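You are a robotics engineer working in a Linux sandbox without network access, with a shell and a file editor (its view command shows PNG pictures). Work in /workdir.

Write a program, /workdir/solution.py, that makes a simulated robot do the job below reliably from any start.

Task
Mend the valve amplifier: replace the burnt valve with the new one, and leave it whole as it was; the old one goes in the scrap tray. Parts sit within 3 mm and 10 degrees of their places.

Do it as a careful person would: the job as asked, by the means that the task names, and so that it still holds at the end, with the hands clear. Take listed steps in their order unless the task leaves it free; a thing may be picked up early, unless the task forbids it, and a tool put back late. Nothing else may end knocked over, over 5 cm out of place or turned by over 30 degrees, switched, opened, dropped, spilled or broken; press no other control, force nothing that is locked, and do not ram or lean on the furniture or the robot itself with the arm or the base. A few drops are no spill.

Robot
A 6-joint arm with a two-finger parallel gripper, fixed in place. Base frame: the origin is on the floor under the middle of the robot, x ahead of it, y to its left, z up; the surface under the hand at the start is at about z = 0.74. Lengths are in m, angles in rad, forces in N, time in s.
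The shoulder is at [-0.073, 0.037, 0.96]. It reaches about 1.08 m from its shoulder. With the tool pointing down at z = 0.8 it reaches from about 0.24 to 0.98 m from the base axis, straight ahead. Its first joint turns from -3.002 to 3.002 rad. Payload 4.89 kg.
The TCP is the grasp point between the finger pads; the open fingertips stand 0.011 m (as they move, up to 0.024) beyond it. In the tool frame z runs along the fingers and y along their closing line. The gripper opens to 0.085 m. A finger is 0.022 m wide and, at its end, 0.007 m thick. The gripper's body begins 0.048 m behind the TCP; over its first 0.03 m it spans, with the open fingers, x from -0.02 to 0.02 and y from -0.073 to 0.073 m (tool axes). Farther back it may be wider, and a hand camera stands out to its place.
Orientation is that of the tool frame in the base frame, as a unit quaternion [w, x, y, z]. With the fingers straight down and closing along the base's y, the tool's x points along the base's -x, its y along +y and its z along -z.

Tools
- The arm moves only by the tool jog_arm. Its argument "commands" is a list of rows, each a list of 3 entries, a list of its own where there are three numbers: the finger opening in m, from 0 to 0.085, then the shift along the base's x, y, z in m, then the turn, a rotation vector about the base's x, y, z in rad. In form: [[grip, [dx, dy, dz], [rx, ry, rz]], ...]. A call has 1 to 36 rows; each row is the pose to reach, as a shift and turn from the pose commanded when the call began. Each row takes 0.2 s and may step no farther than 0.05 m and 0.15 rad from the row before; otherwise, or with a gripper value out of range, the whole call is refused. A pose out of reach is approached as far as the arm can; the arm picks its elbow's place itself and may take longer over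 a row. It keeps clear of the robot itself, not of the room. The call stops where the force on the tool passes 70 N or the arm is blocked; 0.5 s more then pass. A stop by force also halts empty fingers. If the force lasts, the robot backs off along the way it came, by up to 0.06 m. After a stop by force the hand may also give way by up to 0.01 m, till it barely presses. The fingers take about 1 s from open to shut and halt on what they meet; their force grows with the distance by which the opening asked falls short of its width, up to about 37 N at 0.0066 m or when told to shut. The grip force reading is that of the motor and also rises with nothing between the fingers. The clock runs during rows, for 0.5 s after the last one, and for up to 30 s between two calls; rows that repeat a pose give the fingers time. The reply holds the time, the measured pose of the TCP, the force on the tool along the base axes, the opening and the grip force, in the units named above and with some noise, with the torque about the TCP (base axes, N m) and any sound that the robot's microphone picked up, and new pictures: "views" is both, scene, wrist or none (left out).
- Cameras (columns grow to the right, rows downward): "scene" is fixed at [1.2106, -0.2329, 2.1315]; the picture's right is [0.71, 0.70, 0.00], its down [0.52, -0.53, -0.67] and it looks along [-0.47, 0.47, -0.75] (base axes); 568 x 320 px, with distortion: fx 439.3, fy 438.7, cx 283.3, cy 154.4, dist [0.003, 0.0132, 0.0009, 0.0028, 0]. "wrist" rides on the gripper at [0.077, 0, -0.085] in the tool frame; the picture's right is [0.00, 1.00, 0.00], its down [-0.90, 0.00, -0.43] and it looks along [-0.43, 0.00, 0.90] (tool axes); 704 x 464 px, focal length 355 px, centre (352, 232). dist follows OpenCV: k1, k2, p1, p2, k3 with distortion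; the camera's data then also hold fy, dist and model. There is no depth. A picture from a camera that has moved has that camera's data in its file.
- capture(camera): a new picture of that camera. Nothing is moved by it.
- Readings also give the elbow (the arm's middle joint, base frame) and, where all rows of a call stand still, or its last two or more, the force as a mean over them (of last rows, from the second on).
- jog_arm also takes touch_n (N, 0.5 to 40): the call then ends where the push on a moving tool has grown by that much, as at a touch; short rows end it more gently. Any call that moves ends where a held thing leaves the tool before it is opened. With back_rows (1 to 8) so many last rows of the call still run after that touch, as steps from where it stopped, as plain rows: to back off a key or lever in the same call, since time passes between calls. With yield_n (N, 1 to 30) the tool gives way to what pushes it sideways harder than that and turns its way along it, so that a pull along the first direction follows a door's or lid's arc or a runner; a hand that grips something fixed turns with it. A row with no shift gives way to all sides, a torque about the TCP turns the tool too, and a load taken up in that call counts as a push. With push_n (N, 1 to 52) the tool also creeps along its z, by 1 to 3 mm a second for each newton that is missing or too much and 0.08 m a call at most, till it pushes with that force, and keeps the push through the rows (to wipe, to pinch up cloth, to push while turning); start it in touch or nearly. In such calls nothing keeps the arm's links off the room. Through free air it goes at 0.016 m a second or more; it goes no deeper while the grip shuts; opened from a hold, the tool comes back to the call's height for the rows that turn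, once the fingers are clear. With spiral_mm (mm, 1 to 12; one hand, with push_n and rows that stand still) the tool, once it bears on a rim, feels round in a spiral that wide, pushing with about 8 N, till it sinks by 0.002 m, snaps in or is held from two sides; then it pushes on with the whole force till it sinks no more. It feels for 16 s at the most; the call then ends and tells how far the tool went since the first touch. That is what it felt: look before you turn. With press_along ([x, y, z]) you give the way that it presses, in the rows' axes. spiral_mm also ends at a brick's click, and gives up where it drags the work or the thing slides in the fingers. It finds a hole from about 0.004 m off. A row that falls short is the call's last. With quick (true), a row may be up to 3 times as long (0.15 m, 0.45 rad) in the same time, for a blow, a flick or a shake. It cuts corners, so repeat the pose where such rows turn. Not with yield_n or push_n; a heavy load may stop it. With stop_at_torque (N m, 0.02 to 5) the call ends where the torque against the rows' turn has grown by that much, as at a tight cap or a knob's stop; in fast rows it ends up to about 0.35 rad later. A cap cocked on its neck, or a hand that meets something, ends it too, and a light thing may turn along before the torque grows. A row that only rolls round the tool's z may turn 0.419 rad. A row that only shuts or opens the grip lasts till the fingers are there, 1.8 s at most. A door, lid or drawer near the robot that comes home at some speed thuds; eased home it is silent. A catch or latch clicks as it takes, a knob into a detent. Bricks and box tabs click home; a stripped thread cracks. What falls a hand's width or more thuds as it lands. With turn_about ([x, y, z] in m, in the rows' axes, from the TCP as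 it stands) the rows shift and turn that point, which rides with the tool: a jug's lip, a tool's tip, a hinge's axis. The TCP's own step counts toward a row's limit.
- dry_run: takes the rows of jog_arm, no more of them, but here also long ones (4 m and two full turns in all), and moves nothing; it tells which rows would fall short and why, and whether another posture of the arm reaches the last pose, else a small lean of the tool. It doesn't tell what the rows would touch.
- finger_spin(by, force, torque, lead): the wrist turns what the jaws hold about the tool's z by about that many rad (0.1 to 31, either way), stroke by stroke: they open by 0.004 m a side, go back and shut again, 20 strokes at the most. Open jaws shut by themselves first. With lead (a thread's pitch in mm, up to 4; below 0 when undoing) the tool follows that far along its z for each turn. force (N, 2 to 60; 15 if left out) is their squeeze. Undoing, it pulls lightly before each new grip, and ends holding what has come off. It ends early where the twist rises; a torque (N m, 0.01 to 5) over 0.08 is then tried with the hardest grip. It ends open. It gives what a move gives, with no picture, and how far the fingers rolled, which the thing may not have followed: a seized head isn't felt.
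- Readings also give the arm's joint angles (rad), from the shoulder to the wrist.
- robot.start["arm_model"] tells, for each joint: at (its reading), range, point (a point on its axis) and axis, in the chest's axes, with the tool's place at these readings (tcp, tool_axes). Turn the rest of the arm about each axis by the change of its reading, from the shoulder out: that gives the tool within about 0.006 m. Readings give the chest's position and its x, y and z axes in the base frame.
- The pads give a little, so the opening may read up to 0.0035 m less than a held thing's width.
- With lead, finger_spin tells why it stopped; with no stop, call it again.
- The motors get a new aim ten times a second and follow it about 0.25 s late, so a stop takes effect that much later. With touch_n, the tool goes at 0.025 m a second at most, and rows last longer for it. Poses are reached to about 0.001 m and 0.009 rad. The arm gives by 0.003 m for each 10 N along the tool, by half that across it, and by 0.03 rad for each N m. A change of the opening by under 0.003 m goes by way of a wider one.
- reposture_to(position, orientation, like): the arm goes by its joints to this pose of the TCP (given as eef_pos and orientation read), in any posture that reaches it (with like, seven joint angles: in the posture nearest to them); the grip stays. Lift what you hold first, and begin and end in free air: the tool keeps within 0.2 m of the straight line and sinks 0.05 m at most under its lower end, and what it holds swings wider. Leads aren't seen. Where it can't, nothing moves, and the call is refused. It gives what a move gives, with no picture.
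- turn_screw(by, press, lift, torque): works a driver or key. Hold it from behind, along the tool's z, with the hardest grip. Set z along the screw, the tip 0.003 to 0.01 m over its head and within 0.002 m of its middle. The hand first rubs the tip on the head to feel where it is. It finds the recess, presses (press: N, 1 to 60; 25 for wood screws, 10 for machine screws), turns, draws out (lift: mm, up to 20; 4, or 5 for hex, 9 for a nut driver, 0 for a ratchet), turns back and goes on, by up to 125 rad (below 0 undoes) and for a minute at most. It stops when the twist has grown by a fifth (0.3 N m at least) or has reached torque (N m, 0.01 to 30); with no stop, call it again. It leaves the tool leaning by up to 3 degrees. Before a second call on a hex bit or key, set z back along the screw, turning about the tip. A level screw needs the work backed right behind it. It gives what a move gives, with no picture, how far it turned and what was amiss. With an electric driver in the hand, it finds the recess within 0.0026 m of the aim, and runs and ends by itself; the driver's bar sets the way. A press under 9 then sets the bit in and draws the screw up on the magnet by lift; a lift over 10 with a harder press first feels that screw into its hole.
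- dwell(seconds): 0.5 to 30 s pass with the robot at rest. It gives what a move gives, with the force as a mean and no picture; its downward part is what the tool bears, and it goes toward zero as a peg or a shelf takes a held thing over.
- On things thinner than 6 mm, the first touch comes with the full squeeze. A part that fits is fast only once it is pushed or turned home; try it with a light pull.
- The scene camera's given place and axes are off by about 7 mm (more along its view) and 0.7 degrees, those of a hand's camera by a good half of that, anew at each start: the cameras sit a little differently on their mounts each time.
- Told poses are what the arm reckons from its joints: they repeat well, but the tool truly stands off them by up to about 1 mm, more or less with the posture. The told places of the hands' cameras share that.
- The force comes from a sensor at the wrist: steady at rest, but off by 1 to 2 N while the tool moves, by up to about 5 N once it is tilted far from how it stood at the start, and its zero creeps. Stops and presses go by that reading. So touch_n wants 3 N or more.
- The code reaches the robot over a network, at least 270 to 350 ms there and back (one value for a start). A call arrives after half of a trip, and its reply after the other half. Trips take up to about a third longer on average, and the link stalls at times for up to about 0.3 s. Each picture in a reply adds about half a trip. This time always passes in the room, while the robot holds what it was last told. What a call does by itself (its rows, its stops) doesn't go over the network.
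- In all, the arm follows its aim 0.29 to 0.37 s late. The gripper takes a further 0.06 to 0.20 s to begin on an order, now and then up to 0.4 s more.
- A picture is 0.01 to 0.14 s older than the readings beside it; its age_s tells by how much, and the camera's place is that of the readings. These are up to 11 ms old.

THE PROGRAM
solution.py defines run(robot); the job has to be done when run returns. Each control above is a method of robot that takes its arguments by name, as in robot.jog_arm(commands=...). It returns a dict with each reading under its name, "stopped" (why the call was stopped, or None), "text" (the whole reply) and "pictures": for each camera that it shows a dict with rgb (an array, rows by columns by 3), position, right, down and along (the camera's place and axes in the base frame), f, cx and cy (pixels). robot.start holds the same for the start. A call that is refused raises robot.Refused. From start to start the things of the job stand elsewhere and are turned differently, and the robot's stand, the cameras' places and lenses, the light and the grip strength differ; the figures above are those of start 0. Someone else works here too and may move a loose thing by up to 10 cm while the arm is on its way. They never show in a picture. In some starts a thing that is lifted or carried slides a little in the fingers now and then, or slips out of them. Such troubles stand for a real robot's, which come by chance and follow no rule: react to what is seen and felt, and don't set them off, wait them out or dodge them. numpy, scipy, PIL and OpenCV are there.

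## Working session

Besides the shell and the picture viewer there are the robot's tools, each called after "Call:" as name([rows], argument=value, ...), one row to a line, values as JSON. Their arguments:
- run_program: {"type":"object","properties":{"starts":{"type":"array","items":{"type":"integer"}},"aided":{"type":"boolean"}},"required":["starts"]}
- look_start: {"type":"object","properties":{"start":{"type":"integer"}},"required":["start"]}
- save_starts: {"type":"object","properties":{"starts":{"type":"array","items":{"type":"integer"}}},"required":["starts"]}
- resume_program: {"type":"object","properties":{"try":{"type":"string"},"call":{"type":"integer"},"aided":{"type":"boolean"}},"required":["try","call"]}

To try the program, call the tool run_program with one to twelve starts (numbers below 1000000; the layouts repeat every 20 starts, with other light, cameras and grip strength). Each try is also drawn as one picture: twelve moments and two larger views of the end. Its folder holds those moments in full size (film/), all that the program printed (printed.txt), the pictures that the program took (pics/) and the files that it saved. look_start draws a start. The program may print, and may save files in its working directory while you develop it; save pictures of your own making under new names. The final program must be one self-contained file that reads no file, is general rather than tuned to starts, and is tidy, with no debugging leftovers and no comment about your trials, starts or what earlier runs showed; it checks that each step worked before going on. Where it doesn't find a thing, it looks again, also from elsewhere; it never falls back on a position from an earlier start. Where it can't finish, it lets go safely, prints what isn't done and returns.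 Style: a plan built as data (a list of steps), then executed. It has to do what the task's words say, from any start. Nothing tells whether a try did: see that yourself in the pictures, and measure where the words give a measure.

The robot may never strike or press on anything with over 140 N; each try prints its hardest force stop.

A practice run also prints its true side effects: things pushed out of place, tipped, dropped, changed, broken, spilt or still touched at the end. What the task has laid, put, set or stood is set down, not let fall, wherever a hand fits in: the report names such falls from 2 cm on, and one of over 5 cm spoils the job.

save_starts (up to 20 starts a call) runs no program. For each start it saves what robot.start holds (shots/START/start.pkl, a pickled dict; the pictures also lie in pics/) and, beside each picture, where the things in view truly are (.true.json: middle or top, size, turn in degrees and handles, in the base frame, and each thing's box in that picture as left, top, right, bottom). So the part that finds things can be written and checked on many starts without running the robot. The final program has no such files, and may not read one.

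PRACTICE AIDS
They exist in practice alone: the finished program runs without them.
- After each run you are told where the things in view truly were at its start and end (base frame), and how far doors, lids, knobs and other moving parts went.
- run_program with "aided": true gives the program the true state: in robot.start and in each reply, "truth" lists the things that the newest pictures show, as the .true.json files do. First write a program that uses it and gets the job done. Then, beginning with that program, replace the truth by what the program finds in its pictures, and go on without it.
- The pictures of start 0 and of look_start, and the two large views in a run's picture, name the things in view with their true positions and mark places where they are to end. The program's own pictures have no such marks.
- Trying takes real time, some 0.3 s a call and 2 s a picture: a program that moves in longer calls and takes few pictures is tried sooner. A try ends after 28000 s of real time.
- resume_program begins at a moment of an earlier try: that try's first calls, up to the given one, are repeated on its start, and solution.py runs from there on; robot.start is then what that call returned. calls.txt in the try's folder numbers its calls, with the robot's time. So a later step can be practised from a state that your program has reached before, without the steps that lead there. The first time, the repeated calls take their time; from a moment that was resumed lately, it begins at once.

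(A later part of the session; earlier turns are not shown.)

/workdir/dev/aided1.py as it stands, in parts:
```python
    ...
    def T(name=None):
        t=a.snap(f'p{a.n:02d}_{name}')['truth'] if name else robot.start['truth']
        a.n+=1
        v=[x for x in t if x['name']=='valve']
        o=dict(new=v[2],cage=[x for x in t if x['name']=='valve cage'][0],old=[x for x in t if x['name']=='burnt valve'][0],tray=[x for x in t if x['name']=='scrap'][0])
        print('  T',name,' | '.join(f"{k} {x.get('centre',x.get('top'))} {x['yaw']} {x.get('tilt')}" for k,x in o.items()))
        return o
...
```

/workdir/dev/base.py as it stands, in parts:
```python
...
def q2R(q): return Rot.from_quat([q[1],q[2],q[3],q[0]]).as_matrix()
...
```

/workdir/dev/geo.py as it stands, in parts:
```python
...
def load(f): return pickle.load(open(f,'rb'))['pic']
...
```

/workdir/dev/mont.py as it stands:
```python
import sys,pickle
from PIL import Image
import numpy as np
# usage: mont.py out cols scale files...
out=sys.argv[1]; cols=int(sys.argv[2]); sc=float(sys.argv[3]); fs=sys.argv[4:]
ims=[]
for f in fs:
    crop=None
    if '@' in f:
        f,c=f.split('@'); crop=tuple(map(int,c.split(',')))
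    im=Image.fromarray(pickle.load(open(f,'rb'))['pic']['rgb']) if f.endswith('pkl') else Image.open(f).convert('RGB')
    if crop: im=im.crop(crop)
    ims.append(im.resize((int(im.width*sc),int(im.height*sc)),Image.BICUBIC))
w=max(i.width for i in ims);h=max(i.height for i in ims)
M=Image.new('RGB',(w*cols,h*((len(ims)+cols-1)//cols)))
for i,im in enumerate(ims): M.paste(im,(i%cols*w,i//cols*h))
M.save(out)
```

```bash
cd /workdir; python3 - <<'E'
exec(open('dev/base.py').read())
import glob
for r in ('006_start0','007_start13'):
  for f in sorted(glob.glob(f'runs/{r}/p*.pkl'))[:26:2]:
    d=pickle.load(open(f,'rb')); p=d['pic']; R=q2R(d['read']['orientation']); o=p['position']-d['read']['eef_pos']
    print(f[-10:],R.T@o,(o-R@[.077,0,-.085])*1000,R.T@p['along'],p['age_s'])
E
python3 dev/mont.py /tmp/a.png 2 3 runs/007_start15/*_c2.pkl@190,140,510,350 runs/007_start15/*_b0.pkl@260,90,580,300 runs/007_start15/*_b1.pkl@160,40,480,250 runs/007_start15/*_b1.pkl@384,150,704,420
```

```text
p01_s0.pkl [ 0.0775  0.0011 -0.0849] [-1.1484 -0.521  -0.0211] [-0.4301 -0.0043  0.9028] 0.031
p03_c0.pkl [ 0.0781 -0.0008 -0.0845] [-0.7861 -1.0391 -0.4521] [-0.4332 -0.0006  0.9013] 0.049
p05_c2.pkl [ 0.078   0.0001 -0.0848] [-0.0651 -0.9625 -0.3828] [-0.4317  0.0001  0.902 ] 0.042
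p07_n1.pkl [ 0.0781 -0.0001 -0.0848] [ 0.129  -1.0801 -0.1909] [-0.4303 -0.0005  0.9027] 0.045
p09_k0.pkl [ 0.0781  0.0005 -0.0849] [-0.5343 -1.0834 -0.1343] [-0.4328 -0.0024  0.9015] 0.041
p11_k2.pkl [ 0.0776  0.0002 -0.0848] [-0.1973 -0.6204 -0.2089] [-0.4302 -0.0007  0.9027] 0.028
p13_k4.pkl [ 0.0777 -0.0001 -0.0852] [ 0.0825 -0.7411  0.1825] [-0.4306 -0.0013  0.9026] 0.025
p15_k6.pkl [ 0.0774  0.     -0.0846] [-0.0347 -0.4426 -0.3723] [-0.4283 -0.0003  0.9036] 0.031
p17_b1.pkl [ 0.0774 -0.0001 -0.0853] [ 0.0978 -0.5538  0.0363] [-0.4309 -0.0012  0.9024] 0.038
p19_b3.pkl [ 0.0775 -0.0001 -0.0853] [ 0.0604 -0.5515 -0.063 ] [-0.4306 -0.0001  0.9026] 0.045
p21_t1.pkl [ 0.0769  0.0007 -0.0846] [ 0.3148 -0.7205 -0.3309] [-0.4304  0.0007  0.9027] 0.046
p23_t3.pkl [ 0.0773  0.0008 -0.0849] [ 0.2123 -0.843   0.2155] [-0.4289 -0.0011  0.9034] 0.041
p25_m1.pkl [ 0.0769  0.0014 -0.0851] [-0.4748 -1.2847  0.1049] [-0.4292 -0.0034  0.9032] 0.025
p01_s0.pkl [ 0.0775  0.0011 -0.0846] [-1.1184 -0.5371 -0.2697] [-0.4289 -0.0057  0.9033] 0.042
p03_c0.pkl [ 0.0777 -0.0005 -0.0847] [-0.5432 -0.6457 -0.2769] [-0.4333 -0.0009  0.9012] 0.015
p05_c2.pkl [ 0.0773  0.0003 -0.0852] [-0.2642 -0.3498  0.1699] [-0.4294 -0.0004  0.9031] 0.02
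p07_n1.pkl [ 0.0774  0.0003 -0.0849] [-0.2969 -0.3615 -0.126 ] [-0.4312 -0.0012  0.9023] 0.048
p09_k0.pkl [ 0.0776  0.0009 -0.0848] [-0.899  -0.6417 -0.2155] [-0.4313 -0.0037  0.9022] 0.022
p11_k2.pkl [ 0.0775  0.0003 -0.0846] [-0.2609 -0.5203 -0.4081] [-0.4301 -0.0029  0.9028] 0.023
p13_k4.pkl [ 0.0772  0.0004 -0.0843] [-0.3609 -0.2203 -0.7081] [-0.4294 -0.0027  0.9031] 0.042
p15_k6.pkl [ 0.0769  0.0003 -0.0847] [-0.2602  0.0797 -0.2627] [-0.4281 -0.0007  0.9037] 0.015
p17_b1.pkl [ 0.0773  0.0002 -0.0853] [-0.1986 -0.3887  0.0863] [-0.4296 -0.0022  0.9029] 0.03
p19_b3.pkl [ 0.0774  0.0004 -0.0849] [-0.4212 -0.2355 -0.3109] [-0.4312 -0.0042  0.9023] 0.022
p21_t1.pkl [ 0.0768 -0.0001 -0.0856] [-0.5068 -0.4439  0.169 ] [-0.4288  0.0019  0.9034] 0.04
p23_t3.pkl [ 0.0764  0.0003 -0.0854] [-0.2049 -0.7463 -0.2843] [-0.428   0.0019  0.9037] 0.036
p25_m1.pkl [ 0.0764  0.001  -0.0845] [-0.8459 -0.8386 -0.4671] [-0.4287 -0.0038  0.9035] 0.031Traceback (most recent call last):
  File "/workdir/dev/mont.py", line 11, in <module>
    im=Image.fromarray(pickle.load(open(f,'rb'))['pic']['rgb']) if f.endswith('pkl') else Image.open(f).convert('RGB')
                                   ~~~~^^^^^^^^
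FileNotFoundError: [Errno 2] No such file or directory: 'runs/007_start15/*_c2.pkl'
```

View /tmp/a.png

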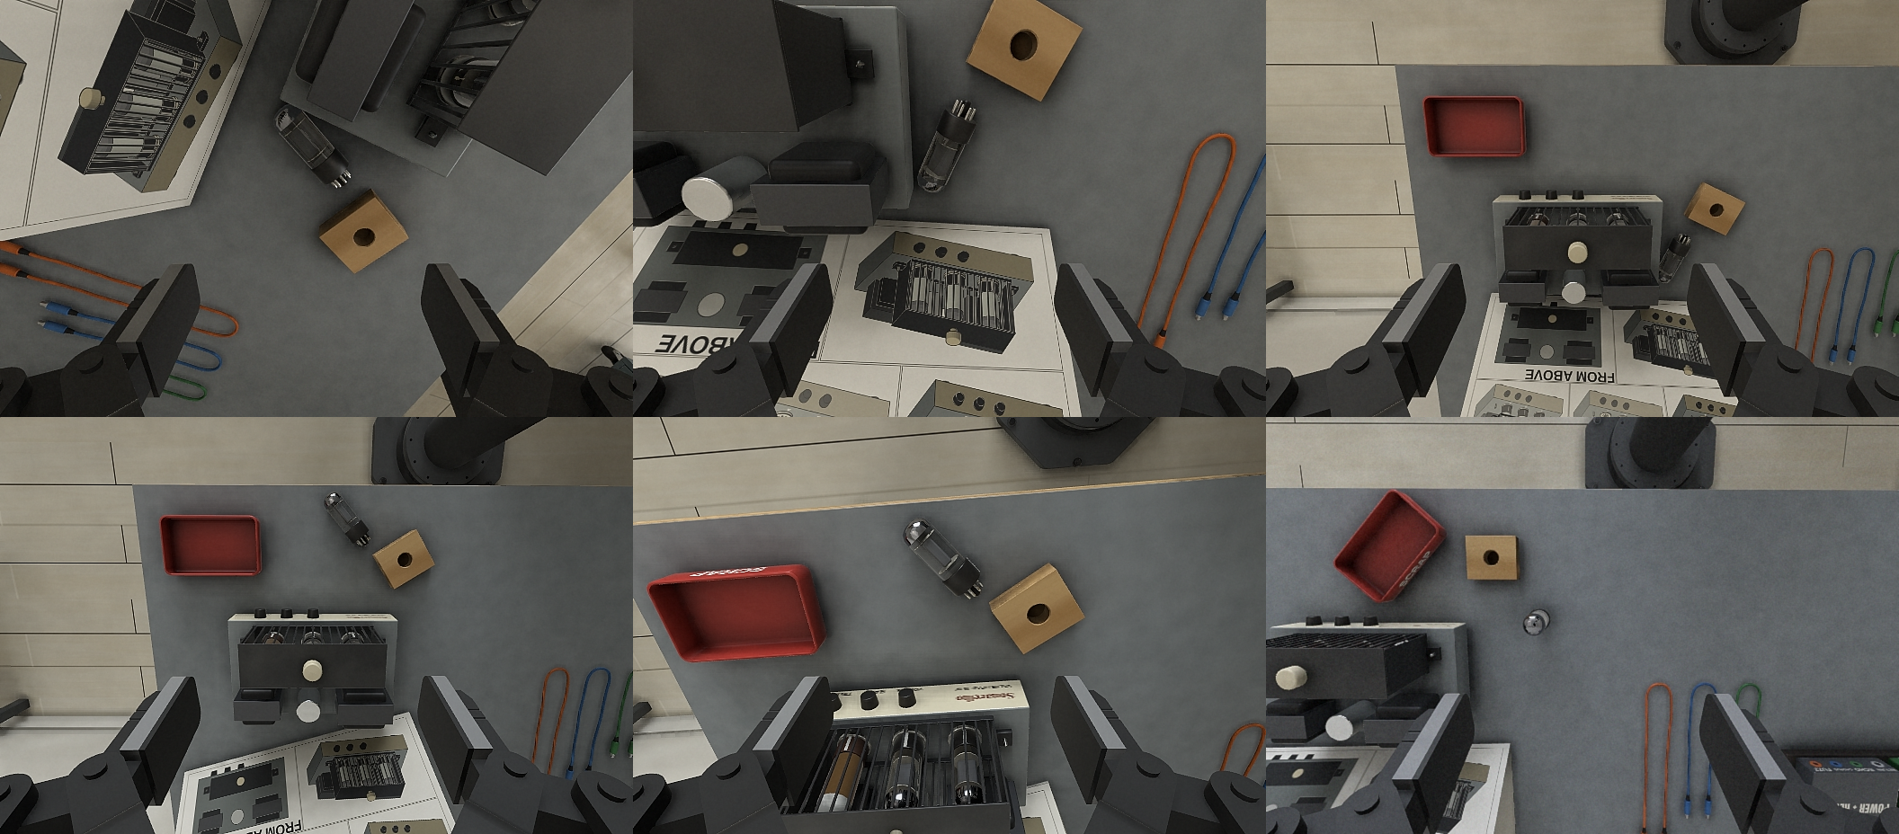

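```bash
cd /workdir; sed -i "s/    im=Image.fromarray/    import glob; f=glob.glob(f)[0]\n    im=Image.fromarray/" dev/mont.py; python3 dev/mont.py /tmp/a.png 2 2.6 runs/007_start15/*_c2.pkl@190,140,510,350 runs/007_start15/*_b0.pkl@260,90,580,300 runs/007_start15/*_b1.pkl@160,40,480,250 runs/007_start15/*_b1.pkl@384,150,704,420
```

```text
(no output)
```

View /tmp/a.png

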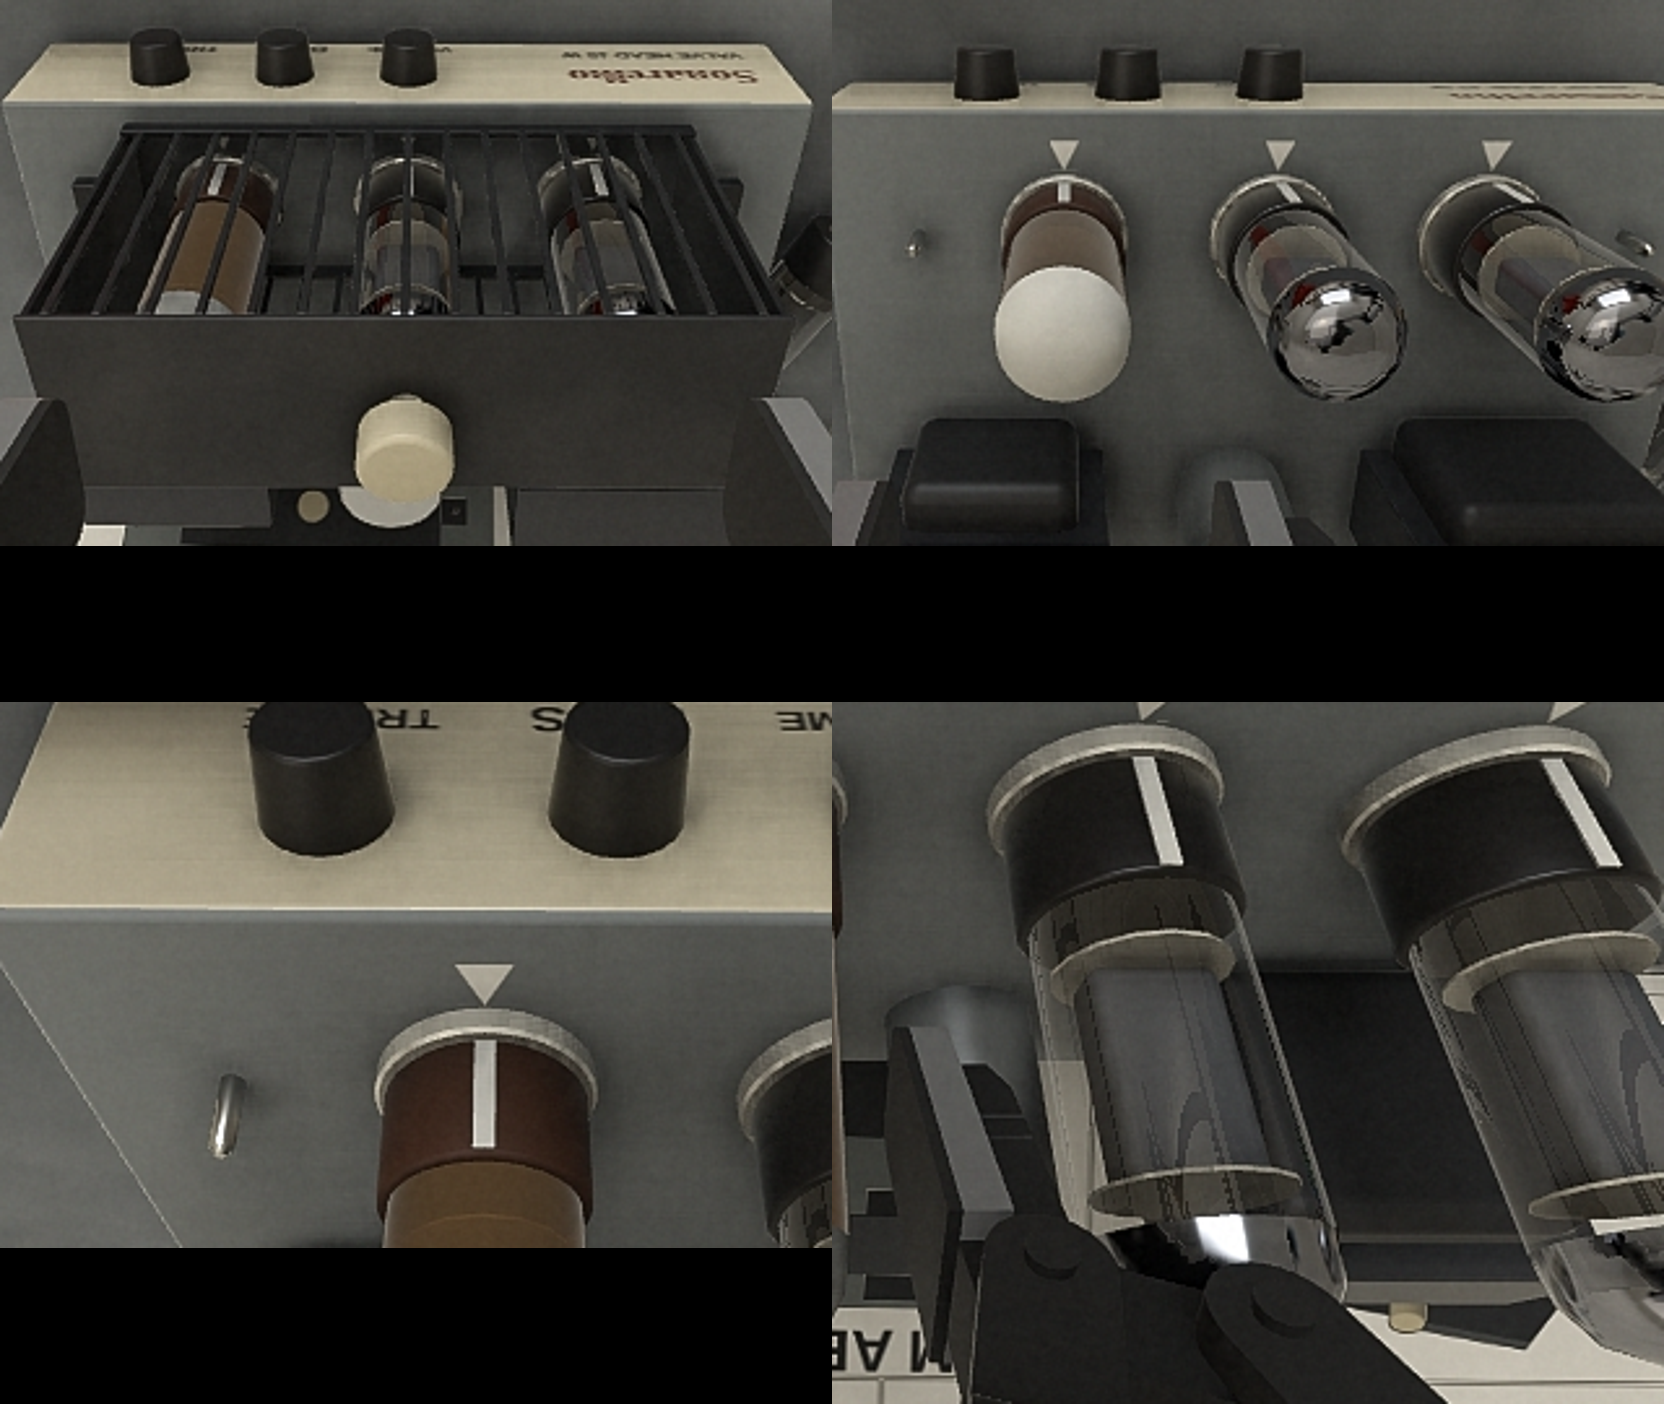

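```bash
mkdir -p /workdir/src; cd /workdir; cat > src/00_head.py <<'E'
"""Replace the burnt valve of a valve amplifier.

Things are found by fitting their outlines to wrist pictures, moves are checked
against a box model of the bench, and the job is the list PLAN at the end.
Lengths are in m and angles in rad; a pose is a 4 x 4 matrix in the base frame.
"""
from dataclasses import dataclass
from itertools import product
from typing import Callable

import cv2
import numpy as np
from numpy.linalg import inv, norm
from scipy import ndimage
from scipy.spatial.transform import Rotation

X, Y, Z = np.eye(3)
QUARTER = np.pi / 2


class Setback(Exception):
    """A step did not go as meant; it may be tried again after a fresh look."""


# ------------------------------------------------------------------- poses

def shift(x=0.0, y=0.0, z=0.0):
    pose = np.eye(4)
    pose[:3, 3] = x, y, z
    return pose


def turn(vector):
    pose = np.eye(4)
    pose[:3, :3] = cv2.Rodrigues(np.asarray(vector, float))[0]
    return pose


def twist(six):
    return shift(*six[:3]) @ turn(six[3:])


def untwist(pose):
    return np.r_[pose[:3, 3], Rotation.from_matrix(pose[:3, :3]).as_rotvec()]


def placed(pose, points):
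    return np.asarray(points) @ pose[:3, :3].T + pose[:3, 3]


def wrap(angle):
    return (angle + np.pi) % (2 * np.pi) - np.pi


def heading(vector):
    return np.arctan2(vector[1], vector[0])


def tilt(pose):
    return np.arccos(np.clip(pose[2, 2], -1, 1))


def apart(a, b):
    return norm(a[:3, 3] - b[:3, 3])


def around(count):
    return np.arange(count) * 2 * np.pi / count


def levelled(pose):
    return shift(*pose[:3, 3]) @ turn(Z * heading(pose[:3, 0]))


def hand_pose(point, look, pitch=0.0, roll=0.0):
    """Fingers down, the camera facing the heading `look`; pitch swings the fingers that way."""
    return shift(*point) @ turn(Z * look) @ turn(-Y * pitch) @ turn(X * roll) @ turn(Y * np.pi)


def hand_angles(pose):
    upright = (pose @ turn(Y * np.pi))[:3, :3]
    return Rotation.from_matrix(upright).as_euler("ZYX") * (1, -1, 1)


E
cat > src/10_outline.py <<'E'
# ---------------------------------------------------------------- outlines
# An outline has one row for each edge point: its place, tangent and outward
# direction, the picture layer that shows it, and its sign (1: inside higher).

BRIGHT, DARK, EITHER, WARM = (0, 1), (0, -1), (0, 0), (1, 1)


def edges(points, tangents, outward, kind):
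    rows = np.empty((len(points), 11))
    rows[:, :3], rows[:, 3:6], rows[:, 6:9], rows[:, 9:] = points, tangents, outward, kind
    return rows


def line(start, end, outward, kind, count):
    span = np.subtract(end, start)
    shares = (np.arange(count)[:, None] + 0.5) / count
    return edges(start + shares * span, span / norm(span), outward, kind)


def arc(centre, radius, middle, half, kind, count):
    angles = middle + half * ((np.arange(count) + 0.5) * 2 / count - 1)
    cos, sin = np.cos(angles)[:, None], np.sin(angles)[:, None]
    return edges(centre + radius * (cos * X + sin * Y), cos * Y - sin * X, cos * X + sin * Y, kind)


def polygon(corners, kind, counts):
    corners = np.asarray(corners, float)
    return np.vstack([line(a, b, (a + b) / 2 - corners.mean(0), kind, count)
                      for a, b, count in zip(corners, np.roll(corners, -1, 0), counts)])


def drum(eye, radius, low, high, kind, count):
    """Silhouette of a cylinder about the z axis."""
    facing = heading(eye)
    half = np.arccos(min(1.0, radius / max(norm(eye[:2]), 1e-6)))
    parts = []
    for height, end_seen in ((low, eye[2] < low), (high, eye[2] > high)):
        middle, width = (facing + np.pi, np.pi - half) if end_seen else (facing, half)
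        parts.append(arc(Z * height, radius, middle, width, kind, round(count * width / QUARTER)))
    for angle in (facing - half, facing + half) if half > 0 else ():
        out = np.array([np.cos(angle), np.sin(angle), 0])
        parts.append(line(radius * out + Z * low, radius * out + Z * high, out, kind, count // 2))
    return np.vstack(parts)


def dome(eye, height, radius, kind, count):
    """Silhouette of the upper half of a ball on the z axis."""
    sight = eye - Z * height
    sine = radius / norm(sight)
    sight = sight / norm(sight)
    side = np.array([-np.sin(heading(sight)), np.cos(heading(sight)), 0])
    other = np.cross(sight, side)
    cos, sin = np.cos(around(count))[:, None], np.sin(around(count))[:, None]
    out = sine * sight + np.sqrt(1 - sine ** 2) * (cos * side + sin * other)
    return edges(Z * height + radius * out, cos * other - sin * side, out, kind)[out[:, 2] > 0]


def block(eye, low, high, kind, pitch, inset=0.0):
    """Silhouette of a box, without `inset` at the ends of its level edges."""
    bounds = np.array([low, high], float)
    seen = np.array([eye < bounds[0], eye > bounds[1]])
    parts = []
    for along, i, j in product(range(3), (0, 1), (0, 1)):
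        a, b = (along + 1) % 3, (along + 2) % 3
        if seen[i, a] != seen[j, b]:
            ends, out = bounds.copy(), np.zeros(3)
            ends[:, a], ends[:, b] = bounds[i, a], bounds[j, b]
            ends[:, along] += (inset, -inset) if along < 2 else 0
            out[a], out[b] = 2 * i - 1, 2 * j - 1
            parts.append(line(*ends, out, kind, round(np.ptp(ends[:, along]) / pitch)))
    return np.vstack(parts)


E
cat > src/30_view.py <<'E'
# ---------------------------------------------------------------- pictures

class View:
    """A wrist picture. `mounting` is the shared correction of the camera's told pose."""

    def __init__(self, picture, opening, mounting):
        axes = np.column_stack([picture[name] for name in ("right", "down", "along")])
        self.told = shift(*picture["position"]) @ turn(Rotation.from_matrix(axes).as_rotvec())
        self.hand = self.told @ inv(CAMERA)
        self.mounting = mounting
        self.focal = picture["f"]
        self.centre = np.array([picture["cx"], picture["cy"]]) - 0.5
        self.rgb = cv2.GaussianBlur(np.asarray(picture["rgb"], np.float32), (0, 0), 0.7)
        self.grey = self.rgb.mean(2)
        red, _, blue = np.moveaxis(self.rgb, 2, 0)
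        self.layers = np.stack([self.grey, 60 + 120 * (red - blue) / (red + blue + 20)])
        fingers = np.zeros(self.grey.shape, np.uint8)
        for centre, radius in zip(*finger_balls(opening)):
            point = placed(self.hand, centre)
            size = 1.25 * self.focal * radius / placed(inv(self.camera), point)[2]
            cv2.circle(fingers, np.rint(self.project(point)).astype(int).tolist(), int(size), 1, -1)
        self.unblocked = np.pad(fingers[3:-3, 3:-3] == 0, 3)

    @property
    def camera(self):
        return self.told @ self.mounting

    def project(self, points):
        camera = self.camera
        local = (points - camera[:3, 3]) @ camera[:3, :3]
        return local[..., :2] / np.maximum(local[..., 2:], 1e-3) * self.focal + self.centre

    def on_level(self, pixel, height):
        camera = self.camera
        ray = camera[:3, :3] @ np.append((pixel - self.centre) / self.focal, 1)
        return camera[:3, 3] + ray * (height - camera[2, 3]) / min(ray[2], -1e-3)

    def scale(self, point):
        """Pixels to a metre at this point."""
        return self.focal / max(placed(inv(self.camera), point)[2], 0.05)

    def nearest(self, pixels):
        """Index of the picture's nearest pixels."""
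        cell = np.clip(np.rint(pixels), 0, np.subtract(self.grey.shape[::-1], 1)).astype(int)
        return cell[..., 1], cell[..., 0]

    def shows(self, points):
        return self.unblocked[self.nearest(self.project(points))]

    def sample(self, layer, pixels):
        where = np.broadcast_arrays(layer, pixels[..., 1], pixels[..., 0])
        return ndimage.map_coordinates(self.layers, where, order=1, mode="nearest")

    def trace(self, outline, pose):
        """The outline of a thing at this pose, with its pixels and their outward normals."""
        rows = outline(placed(inv(pose), self.camera[:3, 3]))
        pixels = self.project(placed(pose, rows[:, :3]))
        along = self.project(placed(pose, rows[:, :3] + 1e-4 * rows[:, 3:6])) - pixels
        out = self.project(placed(pose, rows[:, :3] + 1e-4 * rows[:, 6:9])) - pixels
        normals = along[:, ::-1] * (1, -1) / (norm(along, axis=1, keepdims=True) + 1e-12)
        return rows, pixels, normals * np.sign((normals * out).sum(1, keepdims=True))

    def match(self, outline, pose, reach):
        """Edges within `reach` pixels: model points, pixels, normals, and how many were sought."""
        rows, pixels, normals = self.trace(outline, pose)
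        steps = np.arange(-reach - 1.5, reach + 1.6, 0.5)
        profile = self.sample(rows[:, 9:10], pixels[:, None] + steps[:, None] * normals[:, None])
        fall = signed(profile[:, :-4] - profile[:, 4:], rows[:, 10:11])
        before, peak, after, steps = fall[:, :-2], fall[:, 1:-1], fall[:, 2:], steps[3:-3]
        distinct = (peak >= before) & (peak > after) & (peak > 2 + 0.04 * profile[:, 3:-3])
        best = np.arange(len(rows)), np.argmax(distinct * peak / (1 + (steps / reach) ** 2), 1)
        bend = np.minimum(before[best] - 2 * peak[best] + after[best], -1e-6)
        offset = steps[best[1]] + 0.25 * (before[best] - after[best]) / bend
        sought = self.unblocked[self.nearest(pixels)]
        found = sought & distinct[best]
        targets = pixels + offset[:, None] * normals
        return rows[found, :3], targets[found], normals[found], sought.sum()


def signed(fall, sign):
    return np.where(sign == 0, np.abs(fall), sign * fall)


def refine(views, outline, guess, freedom, reaches=(6, 4, 3, 2, 2), camera_freedom=(0,) * 6):
    """Fit a pose to the edges in the views; `freedom` is its spread along and about its own axes.

    With `camera_freedom` the camera's mounting is fitted too. Returns the pose
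    and the share of the outline that lies on an edge.
    """
    spread = np.r_[freedom, camera_freedom]
    mounting = views[0].mounting
    first = mounting.copy()
    state = np.zeros(12)

    def misses(trial):
        pose = guess @ twist((trial * spread)[:6])
        mounting[:] = first @ twist((trial * spread)[6:])
        return np.concatenate([((view.project(placed(pose, points)) - pixels) * normals).sum(1)
                               for view, (points, pixels, normals, _) in zip(views, matches)])

    for reach in reaches:
        matches = [view.match(outline, guess @ twist((state * spread)[:6]), reach) for view in views]
        miss = misses(state)
        slopes = np.column_stack([(misses(state + 0.01 * unit) - miss) / 0.01 if free else 0 * miss
                                  for unit, free in zip(np.eye(12), spread)])
        change = np.zeros(12)
        for softness in np.geomspace(reach, reach / 4, 6):
            weighted = slopes.T / (1 + ((miss + slopes @ change) / softness) ** 2) / softness ** 2 / 4
            change = -np.linalg.solve(weighted @ slopes + np.eye(12), weighted @ miss + state)
        state += change
        miss = misses(state)
    sought = sum(match[3] for match in matches)
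    return guess @ twist((state * spread)[:6]), (np.abs(miss) < 1.2).sum() / max(sought, 30)


def search(views, outline, guesses, span, pitch, keep=3):
    """The best few of the guesses, each slid over the bench by up to `span`."""
    steps = np.arange(-span, span + pitch / 2, pitch)
    slides = np.array(list(product(steps, steps, [0.0])))
    scored = []
    for guess in guesses:
        total, count = np.zeros((2, len(slides)))
        for view in views:
            rows, _, normals = view.trace(outline, guess)
            pixels = view.project(placed(guess, rows[:, :3]) + slides[:, None])
            gap = normals * max(1.5, 0.7 * pitch * view.scale(guess[:3, 3]))
            inner, outer = (view.layers[(rows[:, 9].astype(int), *view.nearest(pixels + side))]
                            for side in (-gap, gap))
            contrast = signed(inner - outer, rows[:, 10]) / (inner + outer + 20)
            seen = view.unblocked[view.nearest(pixels)]
            total += (np.clip(contrast, -0.2, 0.2) / 0.2 * seen).sum(1)
            count += seen.sum(1) + 0.3 * (~seen).sum(1)
        best = np.argmax(total / count)
        scored.append(((total / count)[best], shift(*slides[best]) @ guess))
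    return [pose for _, pose in sorted(scored, key=lambda entry: -entry[0])[:keep]]


E
cat > src/20_models.py <<'E'
CAMERA = shift(0.077, 0, -0.085) @ turn(Y * -0.4451) @ turn(Z * QUARTER)


def fingertip(opening):
    """How far the fingertips stand beyond the TCP."""
    return np.sqrt(0.0571 ** 2 - (opening / 2 - 0.0049) ** 2) - 0.032


def finger_balls(opening):
    """Centres (tool frame) and radii of balls that fill the two fingers."""
    tip, inner = fingertip(opening), opening / 2
    balls = [(x, inner + 0.0037, tip - back, 0.004)
             for x in (-0.0075, 0, 0.0075) for back in np.arange(0.0035, 0.04, 0.0055)]
    balls += [(x, inner + out, tip - back, radius) for x in (-0.007, 0.007)
              for out, back, radius in ((0.009, 0.024, 0.005), (0.009, 0.032, 0.005),
                                        (0.009, 0.044, 0.009), (0.017, 0.047, 0.008),
                                        (0.025, 0.051, 0.008))]
    balls = np.vstack([balls, np.multiply(balls, (1, -1, 1, 1))])
    return balls[:, :3], balls[:, 3]


E
cat > dev/lib.py <<'E'
import glob,pickle,sys,time
from PIL import Image
for _f in sorted(glob.glob('/workdir/src/*.py')): exec(compile(open(_f).read(),_f,'exec'))
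np.set_printoptions(precision=4,suppress=True,linewidth=170)
def load(run,name,mounting,k=0):
    fs=sorted(glob.glob(f'/workdir/runs/{run}/*{name}.pkl'))
    if not fs: return None
    D=pickle.load(open(fs[k],'rb')); v=View(D['pic'],D['read']['gripper_width'],mounting); v.raw=D['pic']['rgb']; v.read=D['read']
    t=D['truth']; v.truth={x['name']:x for x in t}; vs=[x for x in t if x['name']=='valve']
    v.truth['new']=vs[2] if len(vs)>2 else None; v.amp=shift(*vs[1]['centre'][:2],0.74)
    return v
def draw(v,items,box=None,sc=2,mask=False):
    im=v.raw.copy()
    if mask: im[~v.unblocked,2]=150
    im=cv2.resize(im,None,fx=sc,fy=sc,interpolation=cv2.INTER_CUBIC)
    for outline,pose in items:
        rows,px,n=v.trace(outline,pose)
        for p,r in zip(px,rows):
            if abs(p).max()<2000: cv2.circle(im,np.rint((p+.5)*sc-.5).astype(int).tolist(),1,{1:(255,0,0),-1:(0,255,0),0:(0,200,255)}[int(r[10])],-1)
    if box is not None:
        if np.isscalar(box):
            c=np.clip(np.median(px,0),box,(704-box,464-box)); box=(c[0]-box,c[1]-box,c[0]+box,c[1]+box)
        b=(np.array(box)*sc).astype(int); im=im[b[1]:b[3],b[0]:b[2]]
    return im
def sheet(ims,cols,f='/tmp/a.png'):
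    w=max(i.shape[1] for i in ims);h=max(i.shape[0] for i in ims)
    M=Image.new('RGB',(w*cols,h*((len(ims)+cols-1)//cols)))
    for i,im in enumerate(ims): M.paste(Image.fromarray(im),(i%cols*w,i//cols*h))
    M.save(f)
RUNS=[r.split('/')[-1] for r in sorted(glob.glob('/workdir/runs/00[67]_*'))]
E
cat > dev/ba.py <<'E'
exec(open('dev/lib.py').read())
D=dict(a=.088,b=.028,zt=.150,kr=.011,k0=.159,k1=.1715,pf=-.0355,pz=.055,pl=.124,pz0=.002,cx=.009,cy=.08,cz=.118,cr=.016,b0=.028,z0=.057)
names=list(D); d0=np.array(list(D.values())); nd=len(d0)
def model(d):
  a,b,zt,kr,k0,k1,pf,pz,pl,pz0,cx,cy,cz,cr,b0,z0=d
  def o(eye):
    E=[drum(eye,kr,k0,k1,BRIGHT,14)]
    if eye[1]>-.09: E.append(arc((cx,cy,cz),cr,heading(eye-(.009,.08,0))+np.pi,1.5,BRIGHT,14))
    if eye[1]<-.06: E.append(polygon([(-pl,pf,pz0),(pl,pf,pz0),(pl,pf,pz),(-pl,pf,pz)],BRIGHT,(30,8,30,8))); E.append(line((-a,-b0,z0),(a,-b0,z0),-Y-Z,DARK,20))
    if eye[0]<.08: E.append(line((a,-b,zt),(a,b,zt),X,DARK,10))
    if eye[0]>-.08: E.append(line((-a,-b,zt),(-a,b,zt),-X,DARK,10))
    if eye[1]<.02: E.append(line((-a,b,zt),(a,b,zt),Y,DARK,20))
    E.append(line((-a,-b,zt),(a,-b,zt),-Y,EITHER,20))
    return np.vstack(E)
  return o
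V=[];M=[]
for k,r in enumerate(RUNS):
    m=np.eye(4);M.append(m)
    for n in 's0 s1 c0 c1 c2 n0 n1 n2 k0'.split():
        v=load(r,n,m); v.k=k; V.append(v); del v.rgb
x=np.r_[d0,np.zeros(6*len(RUNS))]
def setc(x):
    for k,m in enumerate(M): m[:]=twist(x[nd+6*k:][:6])
for L in (14,10,8,6,4,3,2,2,2):
    setc(x)
    for v in V:
        o=model(x[:nd]); v.eye=placed(inv(v.amp),v.camera[:3,3]); P,v.tg,v.n,_=v.match(o,v.amp,L); A=o(v.eye)[:,:3]
        v.i=np.array([np.argmin(norm(A-p,axis=1)) for p in P],int); v.P=P
        v.dP=[]
        for i in range(nd):
            B=model(x[:nd]+1e-7*np.eye(nd)[i])(v.eye)[:,:3]; v.dP.append((B-A)[v.i]/1e-7 if len(B)==len(A) else 0*P)
        v.dP=np.array(v.dP)
    x0=x.copy()
    def res(x):
        setc(x); return np.concatenate([((v.project(placed(v.amp,v.P+np.tensordot(x[:nd]-x0[:nd],v.dP,1)))-v.tg)*v.n).sum(1) for v in V])
    kk=np.concatenate([[v.k]*len(v.i) for v in V]).astype(int)
    r=res(x); J=np.zeros((len(r),len(x)))
    for i in range(nd):
        y=x.copy();y[i]+=1e-5;J[:,i]=(res(y)-r)/1e-5
    for i in range(6):
        y=x.copy();y[nd+i::6]+=1e-5;J[np.arange(len(r)),nd+6*kk+i]=(res(y)-r)/1e-5
    dx=0*x
    for it in range(8):
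        w=1/(1+((r+J@dx)/(L/4))**2); dx=-np.linalg.solve(J.T@(J*w[:,None])+np.diag([1e11 if L>6 else 1e6]*nd+[1e5]*(len(x)-nd)),J.T@(w*r))
    x+=dx; print(L,len(r),np.median(abs(res(x))))
print({n:round(float(v),4) for n,v in zip(names,x)}); print(x[nd:].reshape(-1,6)*1000)
pickle.dump(dict(zip(RUNS,M)),open('dev/cal0.pkl','wb'))
sheet([draw(v,[(model(x[:nd]),v.amp)],sc=1,mask=True) for v in (V[2],V[3],V[4],V[8])],2)
E
time python3 dev/ba.py
```

```text
14 18329 1.1865943552681129
10 18365 0.9876032079752612
8 18110 0.9287735167846036
6 17723 0.5571973025022958
4 17483 0.4693361172471656
3 17225 0.43406631651941235
2 16646 0.39052248204631507
2 16648 0.3832726260579795
2 16595 0.38005526880715634
{'a': 0.0883, 'b': 0.0283, 'zt': 0.1516, 'kr': 0.0111, 'k0': 0.1605, 'k1': 0.1715, 'pf': -0.0347, 'pz': 0.0572, 'pl': 0.1248, 'pz0': 0.008, 'cx': 0.0059, 'cy': 0.0841, 'cz': 0.1069, 'cr': 0.0164, 'b0': 0.0261, 'z0': 0.0531}
[[-0.7043  2.6991 -8.1032 -0.4597 -4.3947 -4.9907]
 [-1.5358 -5.5846 -6.9839 -4.9954  2.222  -3.4582]
 [ 0.4815  1.8462  2.4909 -2.1757  1.4422 -2.3548]
 [-0.9818 -3.2072 -5.2336  0.6097 -2.2277 -1.3488]
 [ 2.7136  3.5399 -3.2757  8.8298  8.8853  2.1902]
 [-2.4069  0.4951  3.4174 -2.0014  5.0239  0.8291]
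 [ 6.1158 -0.8367 -8.8834 -1.9368  4.4312 -1.7808]
 [-2.2238 -2.4578  0.8495  0.3653  2.0814 -3.9647]
 [ 2.8823  0.9907 -0.8699  0.5466  4.7544 -0.0492]
 [-1.3509  1.8394 -7.1041  0.8291 -4.0202 -4.8666]
 [ 0.0481  0.0136 -0.8932  2.1175  2.4376 -2.3293]
 [ 1.2961  0.6552  0.4008 -3.0621 -3.5092  5.7347]
 [ 0.5434  3.0495 -6.7709  6.0505 -1.0615  8.7444]
 [-3.2973  5.3467  4.748  10.9424 -0.4594 12.9278]
 [ 0.0748 -0.6519 -2.9965  1.2563 -3.7578  4.3172]
 [ 2.5942 -1.5272 -9.4522  0.649  -4.7903  0.9366]]
real	0m11.161s
user	0m11.930s
sys	0m0.715s
```

View /tmp/a.png

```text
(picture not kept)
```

```bash
cd /workdir; cat > /tmp/a.py <<'E'
exec(open('dev/lib.py').read())
C=pickle.load(open('dev/cal0.pkl','rb'))
def ortho(v,O,U,W,ur,wr,res,tick):
    u=np.arange(*ur,res);w=np.arange(*wr,res)
    P=placed(v.amp,np.array(O)+u[None,:,None]*U+w[:,None,None]*W); px=v.project(P).astype(np.float32)
    im=cv2.remap(v.raw,px[...,0],px[...,1],cv2.INTER_CUBIC); im=(255*(im/255.)**.7).astype(np.uint8)
    for t in np.arange(np.ceil(ur[0]/tick),ur[1]/tick)*tick:
        x=int(round((t-ur[0])/res)); im[::4,min(x,im.shape[1]-1)]=(255,255,0); cv2.putText(im,f'{t*1000:.0f}',(x+2,12),0,.4,(255,0,0))
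    for t in np.arange(np.ceil(wr[0]/tick),wr[1]/tick)*tick:
        y=int(round((t-wr[0])/res)); im[min(y,im.shape[0]-1),::4]=(255,255,0); cv2.putText(im,f'{t*1000:.0f}',(2,y-2),0,.4,(255,0,0))
    return im
r='007_start15'
b1=load(r,'b1',C[r]); b3=load(r,'b3',C[r]); b0=load(r,'b0',C[r]); s0=load(r,'s0',C[r])
r2='007_start13'; m10=load(r2,'m10',C[r2]); r3='007_start1'; n1=load(r3,'n1',C[r3])
A=[ortho(b1,(0,-.0162,.046),X,Z,(-.025,.025),(0,.095),.00016,.01), ortho(b1,(0,-.012,.046),X,Z,(-.025,.025),(0,.095),.00016,.01),
 ortho(b0,(0.058,0,.056),X,Y,(-.025,.025),(-.045,.05),.00016,.01), ortho(b0,(0,0,.118),X,Y,(-.13,.13),(-.05,.15),.0005,.02)]
h=max(a.shape[0] for a in A); Image.fromarray(np.hstack([np.pad(a,((0,h-a.shape[0]),(0,0),(0,0))) for a in A])).save('/tmp/a.png')
for r in RUNS:
    v=load(r,'s0',C[r]); l=v.truth.get('leaflet'); 
    if l: print(r,np.array(l['centre'])-v.amp[:3,3],l['yaw'])
v=load('007_start15','s0',C['007_start15']); l=v.truth['leaflet']; L=shift(*l['centre'][:2],.74)@turn(Z*np.radians(l['yaw']))
for px in ((1490-1266,293),(1737-1266,305)): print(placed(inv(L),v.on_level(np.array(px)/.9,.742)))
for px in ((1395-1266,66),(1890-1266,68),(1425-1266,285)): print('table',placed(inv(v.amp),v.on_level(np.array(px)/.9,.74)))
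px=np.array((1782-1266,410))/.9
for z in (.85,.88,.9,.92,.95): print(placed(inv(L),v.on_level(px,z)))
E
python3 /tmp/a.py
```

```text
Traceback (most recent call last):
  File "/tmp/a.py", line 21, in <module>
    v=load('007_start15','s0',C['007_start15']); l=v.truth['leaflet']; L=shift(*l['centre'][:2],.74)@turn(Z*np.radians(l['yaw']))
                                                   ~~~~~~~^^^^^^^^^^^
KeyError: 'leaflet'
```

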